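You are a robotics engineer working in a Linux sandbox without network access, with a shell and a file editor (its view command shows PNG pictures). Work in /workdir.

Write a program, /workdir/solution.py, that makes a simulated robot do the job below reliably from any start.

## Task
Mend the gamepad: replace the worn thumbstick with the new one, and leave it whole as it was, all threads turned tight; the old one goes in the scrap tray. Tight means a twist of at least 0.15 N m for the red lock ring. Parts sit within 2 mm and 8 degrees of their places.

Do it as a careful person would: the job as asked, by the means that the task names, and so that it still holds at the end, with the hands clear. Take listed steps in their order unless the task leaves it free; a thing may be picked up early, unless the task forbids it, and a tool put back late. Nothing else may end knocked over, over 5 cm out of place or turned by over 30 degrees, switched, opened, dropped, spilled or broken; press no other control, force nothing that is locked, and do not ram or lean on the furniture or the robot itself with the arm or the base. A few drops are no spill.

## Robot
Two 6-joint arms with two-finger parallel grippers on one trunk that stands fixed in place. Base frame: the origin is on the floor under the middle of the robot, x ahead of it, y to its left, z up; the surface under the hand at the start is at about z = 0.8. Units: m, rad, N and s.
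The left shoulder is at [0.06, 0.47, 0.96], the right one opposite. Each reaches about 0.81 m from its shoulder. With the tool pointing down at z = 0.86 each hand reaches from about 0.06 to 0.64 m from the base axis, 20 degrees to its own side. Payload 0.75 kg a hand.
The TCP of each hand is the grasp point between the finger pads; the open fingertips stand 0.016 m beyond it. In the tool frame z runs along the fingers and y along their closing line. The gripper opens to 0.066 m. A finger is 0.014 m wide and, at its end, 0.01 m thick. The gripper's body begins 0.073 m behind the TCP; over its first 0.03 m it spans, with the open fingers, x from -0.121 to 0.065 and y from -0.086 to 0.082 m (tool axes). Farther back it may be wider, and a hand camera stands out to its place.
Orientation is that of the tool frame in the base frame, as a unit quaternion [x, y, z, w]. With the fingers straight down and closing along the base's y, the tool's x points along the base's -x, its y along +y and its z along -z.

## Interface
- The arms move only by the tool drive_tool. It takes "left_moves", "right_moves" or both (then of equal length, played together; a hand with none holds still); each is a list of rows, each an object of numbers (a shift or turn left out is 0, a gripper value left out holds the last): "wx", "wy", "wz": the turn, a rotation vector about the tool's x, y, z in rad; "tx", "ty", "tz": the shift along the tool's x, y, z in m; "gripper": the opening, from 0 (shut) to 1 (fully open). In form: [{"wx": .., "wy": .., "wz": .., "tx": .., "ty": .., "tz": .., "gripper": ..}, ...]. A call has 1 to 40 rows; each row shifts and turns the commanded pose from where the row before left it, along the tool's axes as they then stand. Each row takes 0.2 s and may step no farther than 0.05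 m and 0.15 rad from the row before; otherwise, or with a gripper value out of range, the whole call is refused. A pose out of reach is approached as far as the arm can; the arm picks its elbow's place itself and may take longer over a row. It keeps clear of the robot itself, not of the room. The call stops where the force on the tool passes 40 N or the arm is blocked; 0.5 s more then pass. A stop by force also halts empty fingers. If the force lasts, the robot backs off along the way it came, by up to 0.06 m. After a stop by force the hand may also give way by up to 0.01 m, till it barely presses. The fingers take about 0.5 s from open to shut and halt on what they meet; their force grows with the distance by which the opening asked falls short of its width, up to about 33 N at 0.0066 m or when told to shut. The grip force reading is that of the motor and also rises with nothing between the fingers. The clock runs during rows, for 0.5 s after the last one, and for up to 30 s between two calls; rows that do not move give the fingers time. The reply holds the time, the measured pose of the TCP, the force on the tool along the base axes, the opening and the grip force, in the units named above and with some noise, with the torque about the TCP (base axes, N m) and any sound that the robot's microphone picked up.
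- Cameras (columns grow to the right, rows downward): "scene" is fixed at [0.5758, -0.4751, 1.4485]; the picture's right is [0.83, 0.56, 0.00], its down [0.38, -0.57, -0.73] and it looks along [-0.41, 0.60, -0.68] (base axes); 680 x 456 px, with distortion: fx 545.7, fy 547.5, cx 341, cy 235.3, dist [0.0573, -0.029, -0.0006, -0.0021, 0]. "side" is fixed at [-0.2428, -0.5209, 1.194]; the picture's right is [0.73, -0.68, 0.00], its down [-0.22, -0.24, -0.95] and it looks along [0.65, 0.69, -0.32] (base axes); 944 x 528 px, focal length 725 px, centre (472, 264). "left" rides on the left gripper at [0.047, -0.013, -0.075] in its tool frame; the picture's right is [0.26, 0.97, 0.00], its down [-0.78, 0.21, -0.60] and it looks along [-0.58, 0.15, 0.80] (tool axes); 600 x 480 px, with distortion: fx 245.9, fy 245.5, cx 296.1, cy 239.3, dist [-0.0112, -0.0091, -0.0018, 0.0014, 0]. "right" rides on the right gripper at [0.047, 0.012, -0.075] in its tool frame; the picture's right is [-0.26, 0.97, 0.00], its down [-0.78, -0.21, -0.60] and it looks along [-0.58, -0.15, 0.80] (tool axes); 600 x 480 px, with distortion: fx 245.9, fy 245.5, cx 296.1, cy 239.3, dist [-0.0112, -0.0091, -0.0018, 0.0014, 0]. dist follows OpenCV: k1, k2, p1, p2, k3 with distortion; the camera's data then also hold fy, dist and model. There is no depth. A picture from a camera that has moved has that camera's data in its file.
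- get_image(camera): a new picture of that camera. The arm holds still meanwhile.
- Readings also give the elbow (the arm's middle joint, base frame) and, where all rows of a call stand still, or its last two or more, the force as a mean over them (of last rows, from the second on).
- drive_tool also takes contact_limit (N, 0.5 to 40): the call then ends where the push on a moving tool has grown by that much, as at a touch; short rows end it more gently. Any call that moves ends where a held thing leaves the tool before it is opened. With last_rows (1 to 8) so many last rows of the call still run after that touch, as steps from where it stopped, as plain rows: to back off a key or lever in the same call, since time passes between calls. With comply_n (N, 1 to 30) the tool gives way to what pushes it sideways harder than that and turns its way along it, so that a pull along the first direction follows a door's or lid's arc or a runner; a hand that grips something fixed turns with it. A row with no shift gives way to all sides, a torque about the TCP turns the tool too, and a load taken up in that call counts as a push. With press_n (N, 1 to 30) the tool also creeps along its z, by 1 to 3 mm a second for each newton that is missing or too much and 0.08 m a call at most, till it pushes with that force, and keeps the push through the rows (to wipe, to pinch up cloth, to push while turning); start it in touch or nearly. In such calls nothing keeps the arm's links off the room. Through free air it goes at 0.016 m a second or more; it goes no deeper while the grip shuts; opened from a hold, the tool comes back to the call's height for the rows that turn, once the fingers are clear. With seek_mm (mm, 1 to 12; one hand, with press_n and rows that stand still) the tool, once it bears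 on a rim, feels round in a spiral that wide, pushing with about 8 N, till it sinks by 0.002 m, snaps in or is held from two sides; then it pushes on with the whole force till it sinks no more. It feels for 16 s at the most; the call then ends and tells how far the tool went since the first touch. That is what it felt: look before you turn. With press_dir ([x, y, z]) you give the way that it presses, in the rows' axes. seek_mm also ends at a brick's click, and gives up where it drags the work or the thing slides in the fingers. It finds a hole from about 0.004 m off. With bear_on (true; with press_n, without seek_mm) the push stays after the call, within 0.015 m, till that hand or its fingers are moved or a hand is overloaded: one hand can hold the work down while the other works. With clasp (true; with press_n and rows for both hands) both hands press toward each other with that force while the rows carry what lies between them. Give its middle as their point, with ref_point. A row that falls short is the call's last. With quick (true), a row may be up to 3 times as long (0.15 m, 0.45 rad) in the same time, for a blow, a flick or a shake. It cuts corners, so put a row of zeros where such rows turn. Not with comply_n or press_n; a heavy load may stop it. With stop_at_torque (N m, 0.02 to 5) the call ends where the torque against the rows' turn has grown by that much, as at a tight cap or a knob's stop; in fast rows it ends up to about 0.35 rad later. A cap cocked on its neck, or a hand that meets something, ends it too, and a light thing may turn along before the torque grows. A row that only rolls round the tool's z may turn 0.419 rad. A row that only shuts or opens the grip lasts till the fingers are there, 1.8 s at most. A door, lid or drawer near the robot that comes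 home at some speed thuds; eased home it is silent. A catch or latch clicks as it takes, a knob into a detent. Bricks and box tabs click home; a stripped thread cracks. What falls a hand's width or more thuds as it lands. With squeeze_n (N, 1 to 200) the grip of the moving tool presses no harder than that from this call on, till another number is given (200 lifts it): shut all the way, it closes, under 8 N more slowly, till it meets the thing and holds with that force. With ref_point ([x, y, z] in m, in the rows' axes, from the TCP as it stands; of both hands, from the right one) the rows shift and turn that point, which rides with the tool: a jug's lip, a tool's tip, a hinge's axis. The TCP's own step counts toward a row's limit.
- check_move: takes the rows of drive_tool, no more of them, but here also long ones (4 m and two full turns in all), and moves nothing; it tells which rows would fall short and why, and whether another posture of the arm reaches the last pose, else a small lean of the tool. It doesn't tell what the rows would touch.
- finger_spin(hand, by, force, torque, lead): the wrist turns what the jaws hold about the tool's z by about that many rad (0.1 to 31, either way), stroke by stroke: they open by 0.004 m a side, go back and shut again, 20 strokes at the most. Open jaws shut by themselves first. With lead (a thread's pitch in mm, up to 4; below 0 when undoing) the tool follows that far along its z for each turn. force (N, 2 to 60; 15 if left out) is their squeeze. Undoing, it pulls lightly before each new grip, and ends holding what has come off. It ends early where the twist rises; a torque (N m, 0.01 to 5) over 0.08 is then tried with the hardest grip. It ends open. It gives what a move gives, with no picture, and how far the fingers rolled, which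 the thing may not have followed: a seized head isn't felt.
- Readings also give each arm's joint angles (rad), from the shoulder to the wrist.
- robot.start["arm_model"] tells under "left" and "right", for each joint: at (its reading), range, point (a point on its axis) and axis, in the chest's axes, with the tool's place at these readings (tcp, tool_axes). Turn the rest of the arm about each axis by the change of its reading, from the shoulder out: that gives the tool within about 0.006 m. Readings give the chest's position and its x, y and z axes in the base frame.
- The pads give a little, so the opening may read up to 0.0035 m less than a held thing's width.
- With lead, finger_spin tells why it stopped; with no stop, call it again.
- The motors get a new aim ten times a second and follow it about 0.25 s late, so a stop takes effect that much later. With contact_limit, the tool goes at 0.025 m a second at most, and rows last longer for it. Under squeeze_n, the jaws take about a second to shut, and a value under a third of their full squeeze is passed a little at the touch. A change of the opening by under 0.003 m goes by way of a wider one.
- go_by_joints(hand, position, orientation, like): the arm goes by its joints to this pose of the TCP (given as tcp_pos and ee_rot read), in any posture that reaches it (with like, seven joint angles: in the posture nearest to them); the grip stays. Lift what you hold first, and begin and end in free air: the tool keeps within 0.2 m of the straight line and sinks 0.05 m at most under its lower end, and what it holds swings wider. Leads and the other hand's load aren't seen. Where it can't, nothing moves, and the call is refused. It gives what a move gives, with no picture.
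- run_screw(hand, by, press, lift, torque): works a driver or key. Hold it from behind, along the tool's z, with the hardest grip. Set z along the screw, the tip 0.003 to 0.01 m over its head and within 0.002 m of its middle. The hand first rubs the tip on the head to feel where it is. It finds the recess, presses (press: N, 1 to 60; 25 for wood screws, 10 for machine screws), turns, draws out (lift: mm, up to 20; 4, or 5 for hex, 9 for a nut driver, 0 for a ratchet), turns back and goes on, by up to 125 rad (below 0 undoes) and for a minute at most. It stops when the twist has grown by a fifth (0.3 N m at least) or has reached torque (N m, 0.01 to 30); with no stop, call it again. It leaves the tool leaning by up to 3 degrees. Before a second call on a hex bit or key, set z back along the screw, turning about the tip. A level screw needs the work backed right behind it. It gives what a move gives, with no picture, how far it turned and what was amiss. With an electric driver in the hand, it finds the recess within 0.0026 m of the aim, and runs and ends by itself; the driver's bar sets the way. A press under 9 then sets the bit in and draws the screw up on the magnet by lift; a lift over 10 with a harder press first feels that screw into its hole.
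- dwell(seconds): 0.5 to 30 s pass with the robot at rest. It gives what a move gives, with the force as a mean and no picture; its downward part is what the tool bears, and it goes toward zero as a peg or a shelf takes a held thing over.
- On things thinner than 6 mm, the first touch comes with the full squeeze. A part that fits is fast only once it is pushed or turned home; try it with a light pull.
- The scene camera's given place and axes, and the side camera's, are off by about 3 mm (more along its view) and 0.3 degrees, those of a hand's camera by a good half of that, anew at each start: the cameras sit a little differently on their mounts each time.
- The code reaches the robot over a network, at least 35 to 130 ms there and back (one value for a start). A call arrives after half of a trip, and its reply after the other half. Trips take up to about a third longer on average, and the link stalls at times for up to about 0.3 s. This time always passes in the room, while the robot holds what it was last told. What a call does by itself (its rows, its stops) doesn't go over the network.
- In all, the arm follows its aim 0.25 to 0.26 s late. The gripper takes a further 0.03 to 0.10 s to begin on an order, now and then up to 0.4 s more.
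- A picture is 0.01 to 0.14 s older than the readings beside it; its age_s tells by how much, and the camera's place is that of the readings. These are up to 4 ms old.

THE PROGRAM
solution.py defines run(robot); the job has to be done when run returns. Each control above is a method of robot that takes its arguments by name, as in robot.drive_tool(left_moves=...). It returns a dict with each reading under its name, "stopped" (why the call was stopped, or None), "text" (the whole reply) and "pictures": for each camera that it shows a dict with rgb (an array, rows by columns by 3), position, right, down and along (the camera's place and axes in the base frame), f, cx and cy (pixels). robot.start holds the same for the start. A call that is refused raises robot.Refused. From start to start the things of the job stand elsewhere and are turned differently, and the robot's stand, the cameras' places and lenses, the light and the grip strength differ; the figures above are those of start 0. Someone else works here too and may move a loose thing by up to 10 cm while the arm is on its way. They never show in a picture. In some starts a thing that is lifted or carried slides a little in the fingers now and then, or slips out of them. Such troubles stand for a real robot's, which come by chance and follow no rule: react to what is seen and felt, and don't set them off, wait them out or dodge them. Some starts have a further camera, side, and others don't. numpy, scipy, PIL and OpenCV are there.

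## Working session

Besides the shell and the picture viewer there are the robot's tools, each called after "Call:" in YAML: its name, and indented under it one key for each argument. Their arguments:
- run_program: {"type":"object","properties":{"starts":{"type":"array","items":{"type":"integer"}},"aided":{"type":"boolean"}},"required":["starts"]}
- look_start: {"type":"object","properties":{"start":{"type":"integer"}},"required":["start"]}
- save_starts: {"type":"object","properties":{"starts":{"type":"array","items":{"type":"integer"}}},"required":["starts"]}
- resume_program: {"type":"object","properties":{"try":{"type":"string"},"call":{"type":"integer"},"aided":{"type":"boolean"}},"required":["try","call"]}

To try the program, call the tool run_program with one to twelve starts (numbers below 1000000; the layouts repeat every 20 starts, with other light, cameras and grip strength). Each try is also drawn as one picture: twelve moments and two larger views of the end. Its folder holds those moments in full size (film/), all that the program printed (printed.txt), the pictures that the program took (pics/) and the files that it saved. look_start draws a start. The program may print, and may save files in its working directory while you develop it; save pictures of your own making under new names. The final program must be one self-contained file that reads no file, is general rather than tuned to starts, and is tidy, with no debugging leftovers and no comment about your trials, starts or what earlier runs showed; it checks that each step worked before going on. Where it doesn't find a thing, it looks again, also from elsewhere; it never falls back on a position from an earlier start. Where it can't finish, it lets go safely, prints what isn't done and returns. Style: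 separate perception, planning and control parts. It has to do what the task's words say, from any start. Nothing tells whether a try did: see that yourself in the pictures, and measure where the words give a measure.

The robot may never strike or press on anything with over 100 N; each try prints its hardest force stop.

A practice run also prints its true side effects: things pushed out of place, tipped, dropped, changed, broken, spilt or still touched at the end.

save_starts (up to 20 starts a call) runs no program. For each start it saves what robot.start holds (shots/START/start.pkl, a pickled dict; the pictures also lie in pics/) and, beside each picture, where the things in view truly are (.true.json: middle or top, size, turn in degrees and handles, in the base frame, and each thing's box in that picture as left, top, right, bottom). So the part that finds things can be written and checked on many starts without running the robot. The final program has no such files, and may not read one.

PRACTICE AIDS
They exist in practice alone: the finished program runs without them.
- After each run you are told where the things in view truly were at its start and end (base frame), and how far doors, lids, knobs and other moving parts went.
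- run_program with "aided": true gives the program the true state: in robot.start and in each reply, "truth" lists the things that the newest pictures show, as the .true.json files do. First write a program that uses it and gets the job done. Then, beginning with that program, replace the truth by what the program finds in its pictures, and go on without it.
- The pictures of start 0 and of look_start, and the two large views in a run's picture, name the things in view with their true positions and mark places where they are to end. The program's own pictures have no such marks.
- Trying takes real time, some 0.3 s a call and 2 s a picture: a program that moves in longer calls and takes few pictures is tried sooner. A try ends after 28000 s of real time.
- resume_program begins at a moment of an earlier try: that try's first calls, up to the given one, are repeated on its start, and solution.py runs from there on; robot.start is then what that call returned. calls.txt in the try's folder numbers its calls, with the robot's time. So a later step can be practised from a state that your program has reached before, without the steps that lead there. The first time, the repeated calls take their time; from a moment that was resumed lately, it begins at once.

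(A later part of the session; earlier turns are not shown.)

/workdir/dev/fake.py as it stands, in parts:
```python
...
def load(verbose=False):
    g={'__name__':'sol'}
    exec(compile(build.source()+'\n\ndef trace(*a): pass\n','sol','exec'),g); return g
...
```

```bash
cd /workdir; ls; wc -l src/*.py; cat runs/042_start207/trace.txt | cut -c1-220 | head -150
```

```text
dev
pics
runs
shots
solution.py
src
src_040
src_041
src_042
src_bak1
src_bak2
src_bak3
src_bak4
src_bak5
start0
   106 src/a_geometry.py
   205 src/b_shapes.py
   324 src/c_perception.py
   262 src/d_planning.py
   391 src/e_control.py
   207 src/f_bench.py
   368 src/g_skills.py
   162 src/h_job.py
  2025 total
0 ===== look_round
1 in step left [  0.  -15.   -7.    0.    2.5   0. ] [  0.5 -15.3  -7.3  -2.1   0.3   0.2]
2    l [-79.8 254.8 255. ] h0 l1 err [-1.3  0.6  3.1]  F [ 0.6 -0.5 -0.5] op66.1 
3 in step right [ -0.1 -14.  -13.1   0.4   8.5   0. ] [  0.2 -15.1  -6.9   0.    2.6   0.1]
4    r [ -39.  -108.8  168.3] h60 l23 err [-0.4 -1.9 -5.3]  F [ 0.3  1.9 -1.8] op66.2 
5  pic right
5 right pad 0.88 [ -6.5   3.8   8.3  32.9  31.9 -44.7]
6    r [ -47.7 -177.8  261.8] h-1 l12 err [ 0.9  0.3 -2.3]  F [4.  8.8 3.7] op66.2 
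7  pic right
7 right pad 0.87 [ 1.4  0.9  1.1  5.9  0.3 -2.4]
8    r [  -1.3 -268.1  221.7] h-58 l24 err [-1.4 -0.4  2.4]  F [-0.9 -1.9  0. ] op66.2 
9  pic right
9 right pad 0.98 [-1.6 -0.8 -0.2 22.7  1.5  1.1]
10    r [  55.2 -226.1  246.1] h-92 l24 err [ 0.3 -1.  -0.6]  F [-3.  -2.4 -2.8] op66.2 
11  pic right
11 right pad 0.97 [ 2.6 -0.2 -1.5 -2.3 -4.5 -6.1]
12    r [ -79.2 -545.3  257.1] h-0 l1 err [-1.  -0.5  5.2]  F [-0.3 -0.5  2.2] op66.2 
13    l [  0.4 128.3 224.8] h-90 l12 err [ 0.4  0.5 -0.2]  F [ 0.9 -0.8 -1.3] op66.1 
14  pic left
14 left pad 0.88 [-2.7  7.1 -2.3 27.5 -5.   0.6]
15    l [-56.8  39.8 263.6] h-31 l12 err [-0.7 -0.2 -0.5]  F [ 1.9 -3.2  1.5] op66.1 
16  pic left
16 left pad 0.89 [-3.6 -2.3 -0.9 -2.4  4.4 -5.1]
17    l [ 79.3  67.7 263.3] h120 l12 err [ 0.6 -0.4 -0.8]  F [-1.3  1.6 -1.6] op66.1 
18  pic left
18 left pad 0.78 [ 1.9 -0.8  1.6 -4.7 -8.9  1.3]
19    l [-11.9 -63.8 182.3] h90 l12 err [-2.2  0.4 -3.6]  F [ 0.2  0.9 -1.8] op66.1 
20  pic left
20 left pad 0.89 [-0.3  1.  -0.9  0.6 -2.9 -2.2]
20 find repair card 0.53 0.65 [  71.5 -216.5   -0. ] h0.1 s0.2 513
20 find repair card 0.50 0.10 [35.5 49.7  0.2] h30.0 s0.0 761
20 find repair card 0.49 0.11 [-7.8 44.7 -0.1] h-159.1 s0.0 660
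20 find repair card 0.46 0.10 [-5.6 27.6  0. ] h-106.8 s0.1 719
20 find repair card 0.42 0.10 [35.8 39.9  0. ] h-26.2 s0.0 708
20 find repair card 0.43 0.07 [32.6 62.  -0. ] h71.1 s0.0 827
20 find repair card 0.43 0.13 [-0.7 51.   0. ] h167.2 s0.0 711
20 find repair card 0.40 0.44 [300.4 -73.2   0.1] h2.2 s0.0 290
20 find repair card 0.42 0.14 [ 274.9 -152.7    0. ] h-124.2 s0.0 264
20 find repair card 0.42 0.21 [ 343.3 -127.    -0. ] h39.7 s0.0 273
20 find repair card 0.49 0.26 [193.6 224.7  -0. ] h-92.6 s0.0 171
20 find scrap tray 0.60 0.82 [ -29.3 -249.    -0.4] h0.1 s0.1 347
20 find new thumbstick 0.66 0.80 [-79.5 -59.2  -0.9] h49.8 s0.2 300
20 find block 0.54 0.72 [ -38.4 -152.1    0. ] h-0.2 s0.0 260
20 ===== remove_cover
20 plan cover left 2.09 51.68 [ 0.   0.  51.6] h-90.0 s180.0
21    l [-80.  254.6 255.2] h-0 l1 err [-1.5  0.3  3.3]  F [-0.8 -0.2  0.2] op66.1 
21 hold right [-28.8 -72.4  46.2] h-44.8 s125.0
22    r [-28.8 -72.9  86.3] h135 l55 err [-0.1 -0.5 -1.9]  F [-1.3 -2.7 -0.9] op66.2 
23  pic right
23   fit gamepad 0.84 331 [-3.5  0.9 -1.5] h0.4 s0.9 [-3.5  0.9 -1.5 -0.8  0.6  0.4]
24    r [-27.3 -72.5  87. ] h135 l55 err [0. 0. 0.] push0 F [ 1.   0.1 -0.1] op0.0 
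25    r [-32.1 -70.8  48.9] h135 l54 err [-0.8  0.3 -2. ]  F [-0.4  0.8 -0.3] op0.0 
26    r [-32.1 -71.1  48.6] h135 l54 err [-0.8 -0.1 -2.3]  F [ 0.2  1.5 -0.8] op0.0 
27    r [-31.3 -71.7  48.7] h135 l54 err [-0.  -0.7 -2.3]  F [ 0.8 -1.2 -2.3] op0.0 
28    r [-30.6 -71.6  49.3] h135 l54 err [ 0.7 -0.6 -1.7]  F [ 1.5  2.4 -2.2] op0.0 
29    r [-31.1 -71.9  48.8] h135 l54 err [ 0.2 -0.9 -2.2]  F [-0.1  1.1 -1.5] op0.0 
30    r [-30.6 -72.4  48.2] h134 l53 err [ 0.7 -1.4 -2.8]  F [ 0.1 -1.3 -1.6] op0.0 
31    r [-30.4 -71.3  49.5] h135 l53 err [ 1.  -0.4 -1.5]  F [-0.9 -1.3 -1.2] op0.0 
32    r [-30.7 -69.9  47.6] h134 l53 err [0.7 1.  0.5] push0 F [-3.2 -7.2  5.3] op0.0 
33    r [-30.7 -70.1  47.5] h134 l53 err [0.6 0.7 2.3] push0 F [-0.8 -2.4  6.5] op0.0 
34    r [-30.8 -70.1  47.5] h135 l53 err [0.7 1.7 4.6] push-1 F [-0.8 -0.9  7.8] op0.0 
35    r [-30.8 -70.1  47.5] h135 l53 err [0.9 2.9 7. ] push-2 F [-1.6 -2.4  9.2] op0.0 
36    r [-30.9 -70.   47.5] h135 l53 err [1.  3.9 9.3] push-3 F [-0.9  0.2  9.8] op0.0 
37    r [-30.7 -69.9  47.7] h136 l53 err [0.2 0.1 0.2] push0 F [0.  0.2 0.6] op0.0 
38    r [-30.9 -70.1  47.4] h135 l54 err [1.3 5.2 9.2] push-4 F [1.8 3.  8.7] op0.0 
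39    r [-31.2 -71.   47.3] h136 l54 err [ 1.9  8.7 18.4] push-8 F [ 1.4  7.5 12.4] op0.0 
40    r [-31.5 -71.1  47.2] h136 l53 err [ 2.6 13.1 27.6] push-12 F [ 1.   6.2 17.7] op0.0 
41    r [-31.5 -71.1  47.2] h137 l53 err [ 2.5 13.1 27.7] push-12 F [ 2.3  6.3 18.3] op0.0 
42    l [-2.9  1.9 98.1] h90 l1 err [0.  0.3 1.1]  F [-0.8  0.8 -1. ] op66.1 
43  pic left
43   fit gamepad 0.92 355 [-0.9 -0.6 -0.3] h0.2 s0.3 [ 2.6 -1.6  1.2  0.8 -0.8 -0.2]
44    l [-0.3 -0.4 73.8] h90 l0 err [0.8 0.3 0.5]  F [ 2.8 -3.  -0.4] op66.1 
45  pic left
45   fit gamepad 0.91 392 [-1.  -0.5 -0.2] h0.2 s0.2 [-0.1  0.2  0.1 -0.1  0.1  0. ]
46    l [-2.1  1.1 63.3] h90 l0 err [-1.   1.6 -0.1]  F [-2.3  4.2 -0.1] op66.1 
47    l [-1.  -1.  63.3] h90 l1 err [ 0.2 -0.6  0.1]  F [ 0.7 -1.4 -1.3] op66.1 
48    l [-0.6 -1.  61.9] h90 l1 err [ 0.5 -0.6  1. ] push0 F [ 0.  -1.2  3.1] op66.1 
49    l [-1.4  0.2 58.2] h90 l0 err [-0.2  0.6 -1.2] push0 F [-2.8  3.9  1.8] op66.1 
50    l [-1.1  0.1 54.5] h90 l0 err [-0.1  0.6 -1.1] push0 F [-2.   2.2  2.1] op66.1 
51    l [-0.7 -1.1 52.7] h90 l0 err [ 0.4 -0.5  0.7] push0 F [-0.4  1.3  3.4] op66.1 
52    l [-1.2  0.  50.8] h90 l1 err [-0.1  0.6 -0.6] push0 F [-2.5  2.8  0.2] op66.1 
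53    l [-1.5  0.4 50.9] h90 l1 err [-0.3  0.4  0. ] push0 F [-1.7 -0.1 -1.1] op66.1 
54    l [-1.2  0.1 51. ] h90 l1 err [-0.1  0.6  0.1]  F [ 0.8 -0.8 -0.2] op66.1 
55 HEARD pop
55    l [-1.   0.3 51.1] h90 l1 err [0. 0. 0.] push0 F [-0.7  2.   0.2] op51.0 
55 TRUTH cover [-1.  0. 37.] 0.00 0
56    l [-0.9 -0.4 58.7] h90 l1 err [-0.2 -0.4 -0.2] push1 F [ 0.4 -0.8 -4.8] op51.0 
57  pic left
57   fit cover 0.66 328 [-0.9 -0.9 39.2] h0.1 s0.2 [ 0.1  0.3  0.6 -0.   0.1 -0. ]
57   fit gamepad 0.85 343 [-1.1 -0.5 -0.4] h0.2 s0.2 [-0.1 -0.1 -0.2  0.1 -0.  -0. ]
57 drawn 8.48 pad lifted -0.17
58    l [-2.   0.8 59.9] h90 l1 err [-0.7  1.  -1.4] push0 F [ 1.3 -1.7 -4.5] op51.0 
59    l [-1.2  0.4 61.2] h90 l1 err [ 0.   0.5 -1.2] push0 F [ 3.2 -2.5 -3.4] op51.0 
60    l [-1.2  0.5 61.9] h90 l1 err [ 0.   0.6 -1.8] push0 F [ 0.9 -0.9 -5.1] op51.0 
61    l [-1.2  0.4 62. ] h90 l1 err [ 0.1  0.5 -2.3] push0 F [ 1.5 -1.3 -5.1] op51.0 
62    l [-0.9  0.1 64.2] h90 l1 err [ 0.   0.6 -1.3] push1 F [ 1.7 -2.4 -4. ] op51.0 
63    l [-0.9  0.  64.6] h90 l1 err [ 0.4  0.2 -2.1] push0 F [ 4.2 -4.  -2.7] op51.0 
64    l [-0.9  0.3 66.3] h90 l1 err [-0.   0.8 -1.7] push1 F [ 0.9 -0.7 -4.2] op51.0 
65    l [-1.   0.  67.6] h90 l1 err [ 0.3  0.2 -1.2] push0 F [ 2.3 -3.6 -4.7] op51.0 
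66    l [-0.9  0.1 69.6] h90 l1 err [ 0.4  0.3 -0.5] push0 F [ 3.9 -5.1 -2.8] op51.0 
67    l [-0.7 -0.2 69.6] h90 l1 err [ 0.2 -0.3 -0. ] push0 F [-0.5 -0.4 -0.4] op51.0 
68  pic left
68   fit cover 0.73 344 [-0.6 -0.7 50. ] h0.1 s0.1 [-0.   0.  -0.  -0.   0.1 -0. ]
68   fit gamepad 0.92 292 [-0.6 -0.9 -0.2] h0.2 s0.3 [ 0.5 -0.4  0.2 -0.1 -0.1 -0. ]
68 drawn 19.10 pad lifted 0.02
69    r [-31.1 -80.8  62.2] h137 l53 err [ 0.5  0.1 -0.4]  F [ 1.2  1.5 -2.3] op0.0 
70    r [ -29.5 -119.3  104.4] h138 l53 err [1.7 1.5 2.2]  F [ 2.3  4.3 -2.7] op0.0 
71    r [ -80.2 -545.2  254.2] h0 l1 err [-2.  -0.4  2.3]  F [-2.9 -0.6 -1.5] op0.0 
72    l [-0.6 -0.1 74.8] h90 l1 err [-0.3  0.1 -1.4]  F [ 1.5 -2.8 -1.3] op51.0 
73  pic left
73   fit cover 0.78 353 [-0.7 -0.5 55.2] h0.0 s0.4 [-0.   0.   0.  -0.   0.1 -0. ]
74    l [133.6   1.6  65.7] h90 l1 err [-1.4  1.1 -0.9]  F [-2.5  1.5 -0.4] op51.0 
75  pic left
75   fit cover 0.89 415 [133.5   1.1  46. ] h0.1 s0.4 [-0.  -0.  -0.1 -0.1  0.   0. ]
76    l [134.8   1.5  30.1] h90 l1 err [-0.6  1.4 -2.2]  F [-2.   2.7 -1.1] op51.0 
77  pic left
77   fit cover 0.67 416 [134.8   1.1  10.6] h0.0 s0.3 [ 0.   0.   0.1 -0.  -0.2  0. ]
77 aside [ 0.4 -1.2  0. ] -0.59
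77 TRUTH cover [135.   0.  16.] 0.00 0
78    l [134.1   2.2  26.4] h90 l1 err [-0.1  0.3 -1.2] push0 F [-4.1  3.7  1.3] op51.0 
79    l [134.7   1.5  26.8] h90 l1 err [ 0.5 -0.7  0.4] push0 F [ 1.6 -1.3  0.4] op51.0 
80    l [136.5   0.2  25.3] h90 l1 err [ 1.4 -0.2  1. ] push0 F [-1.2  0.7  3.1] op51.0 
81    l [135.1   1.3  22.3] h90 l1 err [ 0.   0.9 -0.5] push0 F [-4.5  3.5  1.5] op51.0 
82    l [135.3   0.8  20.4] h90 l1 err [0.2 0.4 0.6] push0 F [-5.3  4.4  4.3] op51.0 
83    l [136.2   0.1  20. ] h90 l1 err [ 1.1 -0.3  2.1] push0 F [-2.2  2.6  4.7] op51.0 
84    l [136.6  -0.2  19.8] h90 l1 err [ 2.  -0.9  3.6] push-1 F [ 3.8 -2.8  9.1] op51.0 
85    l [136.3   0.   19.9] h90 l1 err [ 2.2 -1.1  5.2] push-2 F [-1.2  1.8  7.2] op51.0 
86    l [136.    0.1  19.9] h90 l1 err [ 2.5 -1.3  6.3] push-3 F [0.  0.3 9.1] op51.0 
87    l [135.8   0.2  20. ] h90 l1 err [-0.2  0.   0.1] push0 F [ 2.5 -1.6  1.4] op51.0 
88  pic left
88   fit cover 0.67 416 [135.7  -0.3   0.5] h0.2 s0.5 [-0.  -0.   0.  -0.1  0.1 -0. ]
88 put cover height 0.51 [-0.7  0.3 -0.5]
88 TRUTH cover [136.  -1.   6.] 0.00 0
89    l [136.    0.1  19.9] h90 l1 err [ 0.2 -0.1 -0.1] push0 F [ 6.5 -5.   1.3] op51.0 
90    l [135.9  -0.4  19.9] h90 l1 err [0. 0. 0.] push0 F [ 1.6 -1.1  0.4] op64.4 
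91    l [136.7  -0.7  38.1] h90 l1 err [ 0.7 -0.3 -3.8]  F [ 6.2 -5.4 -1. ] op64.4 
92  pic left
92   fit cover 0.69 386 [135.8  -0.4   0.5] h0.1 s0.3 [-0.2 -0.1  0.1 -0.1 -0.1 -0. ]
92 TRUTH cover [136.  -1.   6.] 0.00 0
93    l [135.7  -0.4  57.4] h90 l2 err [-1.   0.3 -4.8]  F [ 7.9 -6.5 -0.8] op64.4 
93 ===== remove_ring
94    l [135.9   0.4  57.3] h90 l2 err [0. 0. 0.] push0 F [-0.1 -1.4 -1.9] op52.0 
95    l [ 0.  26.1 87.3] h-138 l0 err [1.  1.  1.6]  F [-2.1  2.5 -0.9] op52.0 
96  pic left
96   fit gamepad 0.86 472 [-0.4 -1.2 -0.2] h0.1 s0.3 [ 0.2 -0.3  0.   0.  -0.  -0.1]
97    l [-0.7 24.4 73.8] h-138 l0 err [ 0.  -0.5  1.1]  F [-0.3  0.6  0. ] op52.0 
98  pic left
98   fit gamepad 0.87 501 [-0.7 -1.  -0. ] h0.1 s0.2 [-0.3  0.2  0.1  0.   0.  -0. ]
99    l [-1.4 25.2 62.8] h-138 l0 err [-0.4  0.1 -0. ]  F [-2.6  3.3 -1.3] op52.0 
100    l [-0.7 24.6 59.7] h-138 l0 err [ 0.3 -0.5 -0.6] push0 F [-2.8  3.7  1.9] op52.0 
```

```bash
cd /workdir; cat > dev/where.py <<'EOF'
import sys, pickle, numpy as np
run, name = sys.argv[1], sys.argv[2]
log = pickle.load(open(f'/workdir/runs/{run}/log.pkl','rb'))
last=None
for i,(n,kw,r) in enumerate(log):
    t = r.get('truth') if isinstance(r,dict) else None
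    if not t: continue
    for th in t:
        if name in th.get('name',''):
            p=np.round(np.array(th.get('middle') or th.get('top'))*1000).astype(int)
            if last is None or np.abs(p-last).max()>1:
                print(i,n,r.get('t'),p,th.get('turn'),th.get('size'))
                last=p
EOF
python dev/where.py 042_start207 'new'; grep -n "=====" runs/042_start207/trace.txt; grep -n "hold \|not seen\|find new" runs/042_start207/trace.txt | head -30
```

```text
1:0 ===== look_round
44:20 ===== remove_cover
141:93 ===== remove_ring
323:210 ===== scrap_worn_stick
414:274 ===== plug_in_new_stick
994:494 ===== end
42:20 find new thumbstick 0.66 0.80 [-79.5 -59.2  -0.9] h49.8 s0.2 300
47:21 hold right [-28.8 -72.4  46.2] h-44.8 s125.0
325:210 hold left [-23.5  71.7  44.3] h-180.0 s138.0
421:278 TROUBLE the new thumbstick is not seen where it was
430:286 find new thumbstick 0.62 0.22 [66.5 51.6 10.2] h37.5 s4.2 32
431:286 find new thumbstick 0.68 0.26 [63.2 54.4 16.6] h-55.3 s17.9 31
432:286 find new thumbstick 0.63 0.20 [67.6 51.2 10. ] h20.5 s3.8 34
433:286 find new thumbstick 0.61 0.28 [78.4 67.5  9.8] h-116.5 s23.5 33
434:286 find new thumbstick 0.54 0.25 [76.8 20.2 28.2] h143.5 s25.1 29
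435:286 find new thumbstick 0.55 0.26 [39.6 64.9 68.9] h-99.4 s87.6 47
436:286 find new thumbstick 0.54 0.29 [64.2 37.6 50.3] h-150.4 s52.8 41
437:286 find new thumbstick 0.56 0.29 [57.9 65.6 35.2] h-93.9 s51.9 37
438:286 find new thumbstick 0.53 0.15 [49.6  9.1 38.7] h86.3 s23.4 63
439:286 find new thumbstick 0.61 0.36 [65.9 80.6  8.2] h49.2 s3.5 27
440:286 find new thumbstick 0.61 0.33 [46.7 80.4 18.2] h-40.8 s27.0 29
441:286 find new thumbstick 0.61 0.33 [ 69.  111.4   1. ] h-70.1 s28.5 29
442:286 find new thumbstick 0.63 0.55 [ 94.8 127.3   6.7] h-115.7 s54.0 19
443:286 find new thumbstick 0.57 0.36 [63.5 76.9 10.3] h36.1 s2.0 29
444:286 find new thumbstick 0.58 0.22 [56.7 75.6 12.8] h28.2 s25.1 37
445:286 find new thumbstick 0.54 0.36 [ 66.8 106.3  41.4] h-5.6 s89.9 39
446:286 find new thumbstick 0.60 0.31 [ 85.2 108.4   0.7] h-122.2 s27.6 29
447:286 find new thumbstick 0.58 0.36 [ 82.4 125.   26.7] h-103.2 s84.9 35
448:286 find new thumbstick 0.63 0.35 [61.3 72.4 12.6] h45.5 s1.7 29
449:286 find new thumbstick 0.61 0.34 [46.4 79.1 18.4] h-40.7 s25.9 28
450:286 find new thumbstick 0.62 0.34 [59.8 70.6 14.5] h46.5 s2.5 28
451:286 find new thumbstick 0.56 0.44 [70.2 97.7 37.6] h-106.9 s71.7 28
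452:286 find new thumbstick 0.61 0.35 [56.  89.8 12.2] h-63.5 s25.3 28
453:286 find new thumbstick 0.54 0.62 [ 77.1 107.2  21.4] h-98.4 s52.8 25
454:286 find new thumbstick 0.58 0.36 [70.4 93.5 10. ] h-115.4 s24.6 29
455:286 find new thumbstick 0.54 0.28 [35.3 55.  33.2] h-7.5 s27.4 56Traceback (most recent call last):
  File "/workdir/dev/where.py", line 10, in <module>
    p=np.round(np.array(th.get('middle') or th.get('top'))*1000).astype(int)
               ~~~~~~~~~~~~~~~~~~~~~~~~~~~~~~~~~~~~~~~~~~~^~~~~
TypeError: unsupported operand type(s) for *: 'NoneType' and 'int'
```

```bash
cd /workdir; cat src/a_geometry.py src/b_shapes.py
```

```text
"""Replaces the worn thumbstick of a gamepad.

The file has five parts: geometry, the shapes of the things, perception, planning and
control, followed by the job itself. Lengths are in mm and angles in rad. The world frame
lies on the table under the middle of the gamepad's cover, with y toward the thumbstick.
"""
from collections import namedtuple
from contextlib import suppress
from itertools import islice, product

import cv2
import numpy as np
from numpy.linalg import inv, norm
from scipy import ndimage
from scipy.optimize import least_squares
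from scipy.spatial import ConvexHull, cKDTree
from scipy.spatial.transform import Rotation


class Trouble(Exception):
    """A step did not go as planned; the text says what was seen or felt."""


class Stopped(Trouble):
    """The robot ended a move early."""


class Awkward(Trouble):
    """A thing can't be brought to its place as it lies, or as it is held."""


# ======================================================================================
# Geometry
# ======================================================================================

X, Y, Z = 0, 1, 2
UP = np.array([0.0, 0.0, 1.0])
DEG, TURN = np.pi / 180, 2 * np.pi


def frame(position=(0, 0, 0), rotation=np.eye(3)):
    """A pose as a 4 x 4 matrix; stacks of positions or rotations give stacks of poses."""
    position, rotation = np.asarray(position, float), np.asarray(rotation, float)
    pose = np.zeros(np.broadcast_shapes(position.shape[:-1], rotation.shape[:-2]) + (4, 4))
    pose[..., :3, :3], pose[..., :3, 3], pose[..., 3, 3] = rotation, position, 1
    return pose


def turn(axis, angle):
    """A turn about one coordinate axis."""
    pose = frame(np.zeros(np.shape(angle) + (3,)))
    i, j = (axis + 1) % 3, (axis + 2) % 3
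    pose[..., i, i] = pose[..., j, j] = np.cos(angle)
    pose[..., j, i], pose[..., i, j] = np.sin(angle), -np.sin(angle)
    return pose


def twist(step):
    """The pose given by a shift and a rotation vector."""
    return frame(step[:3], Rotation.from_rotvec(step[3:6]).as_matrix())


def untwist(pose):
    return np.r_[pose[:3, 3], Rotation.from_matrix(pose[:3, :3]).as_rotvec()]


def from_axes(position_m, axes):
    """A pose from a position in metres and three rounded axes."""
    return frame(1e3 * np.array(position_m), Rotation.from_matrix(np.transpose(axes)).as_matrix())


def place(pose, points):
    """Points of a pose's own frame, given in the frame that the pose stands in."""
    points = np.asarray(points, float)
    origin = pose[..., :3, 3] if points.ndim == 1 or pose.ndim == 2 else pose[..., None, :3, 3]
    return points @ np.swapaxes(pose[..., :3, :3], -1, -2) + origin


def raised(pose, height):
    return frame(height * UP) @ pose


def backed(pose, distance):
    """A tool pose drawn back along its fingers."""
    return pose @ frame(-distance * UP)


def heading(pose):
    return np.arctan2(pose[..., 1, 0], pose[..., 0, 0])


def slant(pose):
    """The angle between a pose's z and straight up."""
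    return np.arccos(np.clip(pose[..., 2, 2], -1, 1))


def wrapped(angle, period=TURN):
    return (angle + period / 2) % period - period / 2


def lattice(*axes):
    return np.stack(np.meshgrid(*axes, indexing="ij"), -1)


def circle(count):
    return np.arange(count) * TURN / count
# ======================================================================================
# Shapes of the things
# ======================================================================================

WOOD, WHITE, DARK, BLACK = (175, 150, 115), (205, 205, 200), (52, 52, 55), (30, 28, 28)
RED, ORANGE, PINK = (190, 35, 30), (215, 90, 45), (220, 145, 150)
GREEN, BLUE, GREY, METAL = (25, 110, 60), (30, 90, 175), (135, 130, 120), (165, 155, 135)
SHADE = (115, 110, 98)
UNKNOWN = (np.nan,) * 3

PAD_TOP = 31.1            # the shell, on which the cover sits
WELL = (0.0, 26.0)        # the axis of the thumbstick's well
WELL_RIM = 35.85
HANDLES = [(-27, 61, PAD_TOP), (-27, -61, PAD_TOP)]       # bare shell beside the cover
WAIST = [(-18, 1, PAD_TOP)]                               # bare shell under the cover
STICK_SEAT, RING_SEAT = 16.0, 31.4
STICK_HEIGHT, RING_HEIGHT, COVER_HEIGHT = 40.0, 8.2, 10.9
RING_RADIUS, COVER_RADIUS, CAP_RADIUS = 22.3, 25.84, 9.42
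STICK_WIDTH, RIM_WIDTH = 19.5, 14.0       # between the fingers; a rim is that round a hole of the ring or the cover
SHEET = 2.0               # the top plates of the ring and the cover
BLOCK_HEIGHT, TRAY_HEIGHT, TRAY_FLOOR = 12.0, 22.0, 4.0


def tone(rgb):
    """Brightness and two colour differences that change little with the shading."""
    rgb = np.asarray(rgb, np.float32)
    mean = rgb.mean(-1)
    gain = 170 / (mean + 40)
    return np.stack([1.7 * mean, gain * (rgb[..., 0] - rgb[..., 1]), gain * (rgb[..., 1] - rgb[..., 2])], -1)


def loft(centres, profile, count=32):
    """Circles of (radius, height) about (x, y) centres; a third number widens a centre's circles."""
    angles = circle(count) + np.pi / count
    rays = np.c_[np.cos(angles), np.sin(angles)] / np.cos(np.pi / count) ** (2 / 3)
    return np.vstack([np.c_[centre[:2] + rays * (radius + sum(centre[2:])), np.full(count, height)]
                      for radius, height in profile for centre in centres])


def box(xs, ys, zs):
    return lattice(xs, ys, zs).reshape(-1, 3).astype(float)


class Solid:
    """A convex piece of a thing. Its weight is how far its outline is trusted in a picture."""

    def __init__(self, points, colour, weight=1.0, holes=()):
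        self.points, self.rgb, self.colour, self.weight, self.holes = points, colour, tone(colour), weight, holes
        self.faces = np.unique(ConvexHull(points).equations.round(5), axis=0)
        self.sheet = points[:, 2].max() - np.array([0, SHEET])
        self.loops = [(points, 1)] + [(loft([(x, y)], [(radius, z)], 48), -1)
                                      for x, y, radius in holes for z in self.sheet]

    def shifted(self, offset):
        holes = [(x + offset[0], y + offset[1], radius) for x, y, radius in self.holes]
        return Solid(self.points + offset, self.rgb, self.weight, holes)

    def depth(self, eye, rays):
        """How far along each ray the solid is met; infinite for a miss."""
        gap, speed = -(self.faces[:, :3] @ eye + self.faces[:, 3]), rays @ self.faces[:, :3].T
        with np.errstate(divide="ignore", invalid="ignore"):
            enter = np.where(speed < 0, gap / speed, 0).max(1)
            met = enter < np.where(speed > 0, gap / speed, np.inf).min(1)
            for x, y, radius in self.holes:
                off = [norm(eye[:2] + rays[:, :2] * (z - eye[2]) / rays[:, 2:] - (x, y), axis=1) for z in self.sheet]
                met &= np.maximum(*off) > radius
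        return np.where(met, enter, np.inf)


def shell_solids():
    """The gamepad's white body with its keys and its trackball."""
    def half(centres, radius):
        edge = [(radius - 5.71 * (1 - np.cos(a)), PAD_TOP - 5.71 * (1 - np.sin(a))) for a in np.linspace(0, np.pi / 2, 5)]
        return [Solid(loft(centres, [(radius, 18.82)] + edge, 36), WHITE, 0.5),
                Solid(loft(centres, [(radius - 4, 5), (radius - 0.2, 10), (radius - 0.2, 18.82)], 24), DARK, 0)]

    solids = half(list(product((1.46, 22.36), (-48.05, 48.05))), 32.44)
    for side in (1, -1):
        solids += half([(-29.84, 62.9 * side), (0, 53.66 * side, 7.7)], 19.81)
        solids.append(Solid(box((38.73, 43.15), (8.74 * side, 17.2 * side), (PAD_TOP, 31.76)), DARK))
    for a, b in ((11.22, 3.53), (3.53, 11.22)):
        solids.append(Solid(box((30.95 - a, 30.95 + a), (56.93 - b, 56.93 + b), (PAD_TOP, 33.15)), DARK))
    for angle, colour in zip(-circle(4), ((95, 45, 140), (190, 115, 70), (115, 125, 135), (190, 175, 130))):
        centre = (30.94 + 9.97 * np.cos(angle), -56.86 + 9.97 * np.sin(angle))
        solids.append(Solid(loft([centre], [(4.59, PAD_TOP), (4.59, 33.15), (4.0, 33.75)], 16), colour))
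    ball = [(13.94 * np.cos(a), 33 + 13.94 * np.sin(a)) for a in np.linspace(0.1, 1.5, 8)]
    return solids + [Solid(loft([(0, -26)], ball, 24), WHITE, 0.3)]


def inner_solids():
    """What the cover hides: the threaded wall of the well, its floor and the trackball's retainer."""
    return [Solid(loft([WELL], [(18.0, PAD_TOP), (18.0, WELL_RIM)], 40), (70, 68, 70), 2),
            Solid(loft([WELL], [(15.6, WELL_RIM), (15.6, WELL_RIM + 0.02)], 40), (15, 80, 45)),
            Solid(loft([(0, -26)], [(22.7, PAD_TOP), (22.7, 32.2), (20.5, 34.5)], 40), DARK)]


def fixture_solids():
    """The plate and the pegs between which the gamepad lies loose."""
    pegs = [(-25.9, 89.1), (-25.9, -89.1), (22, 87.1), (22, -87.1), (-37.4, 0), (61.3, 16), (61.3, -16)]
    return [Solid(box((-59.75, 67.8), (-95.7, 95.7), (0, 4)), (70, 75, 85))] + \
        [Solid(loft([peg], [(5.9, 5), (5.9, 18)], 16), BLACK, 0.3) for peg in pegs]


def cover_solids():
    body = loft([(0, 25.91), (0, -25.91)], [(COVER_RADIUS, 0), (COVER_RADIUS, COVER_HEIGHT)], 48)
    return [Solid(body, DARK, holes=[(0, 26, 12.8), (0, -26, 12.8)])]


def ring_solids():
    return [Solid(loft([(0, 0)], [(RING_RADIUS, 0), (RING_RADIUS, RING_HEIGHT)], 48), RED, holes=[(0, 0, 10.5)])]


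def stick_solids(cap_colour):
    """From the foot up: plug (long along y), board, body, dome, stem and cap."""
    return [Solid(box((-1.89, 1.89), (-5.64, 5.64), (0, 7.5)), BLACK),
            Solid(box((-10.35, 10.35), (-10.35, 10.35), (7.5, 9.6)), GREEN),
            Solid(box((-10, 10), (-10, 10), (9.6, 21.4)), METAL, 0.5),
            Solid(loft([(0, 0)], [(9.76, 21.4), (9.76, 23.5), (3.6, 28.6)], 24), BLACK, 0.7),
            Solid(loft([(0, 0)], [(3.8, 28.6), (3.8, 33.3)], 12), BLACK, 0.5),
            Solid(loft([(0, 0)], [(CAP_RADIUS, 33.3), (CAP_RADIUS, 39.4), (8.7, STICK_HEIGHT)]), cap_colour)]


def tray_solids():
    return [Solid(loft(list(product((-28, 28), (-30.5, 30.5))), [(9, 0), (9, TRAY_HEIGHT)], 16), ORANGE)]


def block_solids():
    return [Solid(box((-25, 25), (-25, 25), (0, BLOCK_HEIGHT)), PINK)]


def card_solids():
    """The repair card: a board that leans back over its foot, and the props behind it."""
    board = np.vstack([box((-49, -47), (-90, 90), (0,)), box((8, 10), (-90, 90), (101,))])
    props = np.vstack([box((-45, 49), (-65, 65), (0,)), box((0,), (-65, 65), (80,))])
    return [Solid(board, WHITE), Solid(box((-49, 49), (-90, 90), (0, 1.5)), WHITE), Solid(props, SHADE, 0)]


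def finger_solids(side):
    """One finger in the tool frame with its pad at y = 0: the blade, and the root behind it."""
    blade = np.array([[8.44, 0.09, 16.21], [-1.29, -0.06, 15.81], [8.44, 1.75, 16.21], [-1.29, 1.6, 15.81],
                      [-23.02, 5.87, -45], [18.5, 1.7, -28], [17.27, 21.1, -28], [-13, 22, -28], [-23.02, 22, -45]])
    root = np.vstack([loft([(24, -45)], [(9, 0), (9, 23)], 12)[:, [0, 2, 1]], box((-27, 26), (-1, 25), (-75, -52)),
                      [[19.5, -0.5, -25], [18.3, 24, -25], [-17, -0.5, -28]]])
    return [Solid(blade * (1, side, 1), (25, 20, 15)), Solid(root * (1, side, 1), UNKNOWN, 0)]


def shut_hand_solids():
    """A roomy outline of the shut fingers, for masking them in the other hand's pictures."""
    return [Solid(np.vstack([box((-4, 11), (-5, 5), (18,)), box((-29, 30), (-27, 27), (-30, -75))]), UNKNOWN, 0)]


# A thing is spotted by a patch of a colour (or of lettering) and a radius about its point mark, which may lie at any of
# the levels. Stances are the ways in which it may be turned; span is how far off a spot may be.
Cue = namedtuple("Cue", "mark colour radius levels stances span")


class Thing:
    """A thing's shape, how to look for it and where it was last seen.

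    A part of the gamepad also has its seat there and its ways of resting on a table.
    """

    def __init__(self, name, solids, cue, seat=None, rests=(np.eye(4),)):
        self.name, self.solids, self.cue, self.rests = name, solids, cue, np.array(rests)
        self.points = np.vstack([solid.points for solid in solids])
        self.middle = (self.points.min(0) + self.points.max(0)) / 2
        self.seat = None if seat is None else frame(seat)
        self.pose, self.lost = np.eye(4), True

    @property
    def body(self):
        return self.solids, self.pose

    def seated_solids(self):
        return [solid.shifted(self.seat[:3, 3]) for solid in self.solids]


def tipped(axis, tilts, ways):
    """Stances tilted by so many degrees about an axis, and turned so many ways."""
    return [turn(Z, way) @ turn(axis, tilt * DEG) for tilt in tilts for way in circle(ways)]


def make_stick(name, cap_colour, mark, colour):
    stances = [*turn(Z, circle(24)[:6]), *tipped(Y, (25, 50, 70, 90), 18)]
    cue = Cue(mark * UP, colour, 10, np.arange(9.0, 64, 6), stances, (8, 8, 8))
    lying = frame((-STICK_HEIGHT / 2, 0, 10.35)) @ turn(Y, np.pi / 2) @ turn(Z, circle(4))
    return Thing(name, stick_solids(cap_colour), cue, (*WELL, STICK_SEAT), [np.eye(4), *lying])


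def make_parts():
    """The cover, the lock ring, the worn stick and the new one."""
    stances = [*turn(Z, circle(24)[:12]), *tipped(Y, (30, 55), 16), *tipped(X, (25,), 16)]
    cover = Cue(COVER_HEIGHT * UP, DARK, 26, [11, 29], stances, (36, 36, 27))
    ring = Cue(RING_HEIGHT * UP, RED, 22, [8, 26], [np.eye(4), *tipped(Y, (30, 55, 75), 10)], (12, 12, 30))
    return (Thing("cover", cover_solids(), cover, PAD_TOP * UP), Thing("lock ring", ring_solids(), ring, (*WELL, RING_SEAT)),
            make_stick("worn thumbstick", GREY, 24, BLACK), make_stick("new thumbstick", BLUE, 37, BLUE))


def make_furniture(cover):
    """The closed gamepad on its plate, the scrap tray, the spare part's block and the repair card."""
    whole = shell_solids() + cover.seated_solids() + fixture_solids()[:1]
    return (Thing("gamepad", whole, Cue(0 * UP, WHITE, 60, [0], turn(Z, circle(18)), (200, 330, 0))),
            Thing("scrap tray", tray_solids(), Cue(12 * UP, ORANGE, 38, [12], turn(Z, circle(24)[:12]), (16, 16, 0))),
            Thing("block", block_solids(), Cue(12 * UP, PINK, 25, [12], turn(Z, circle(24)[:6]), (16, 16, 0))),
            Thing("repair card", card_solids(), Cue(np.array([-20, 0, 50]), None, 60, [50], turn(Z, circle(24)), (27, 27, 0))))
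```

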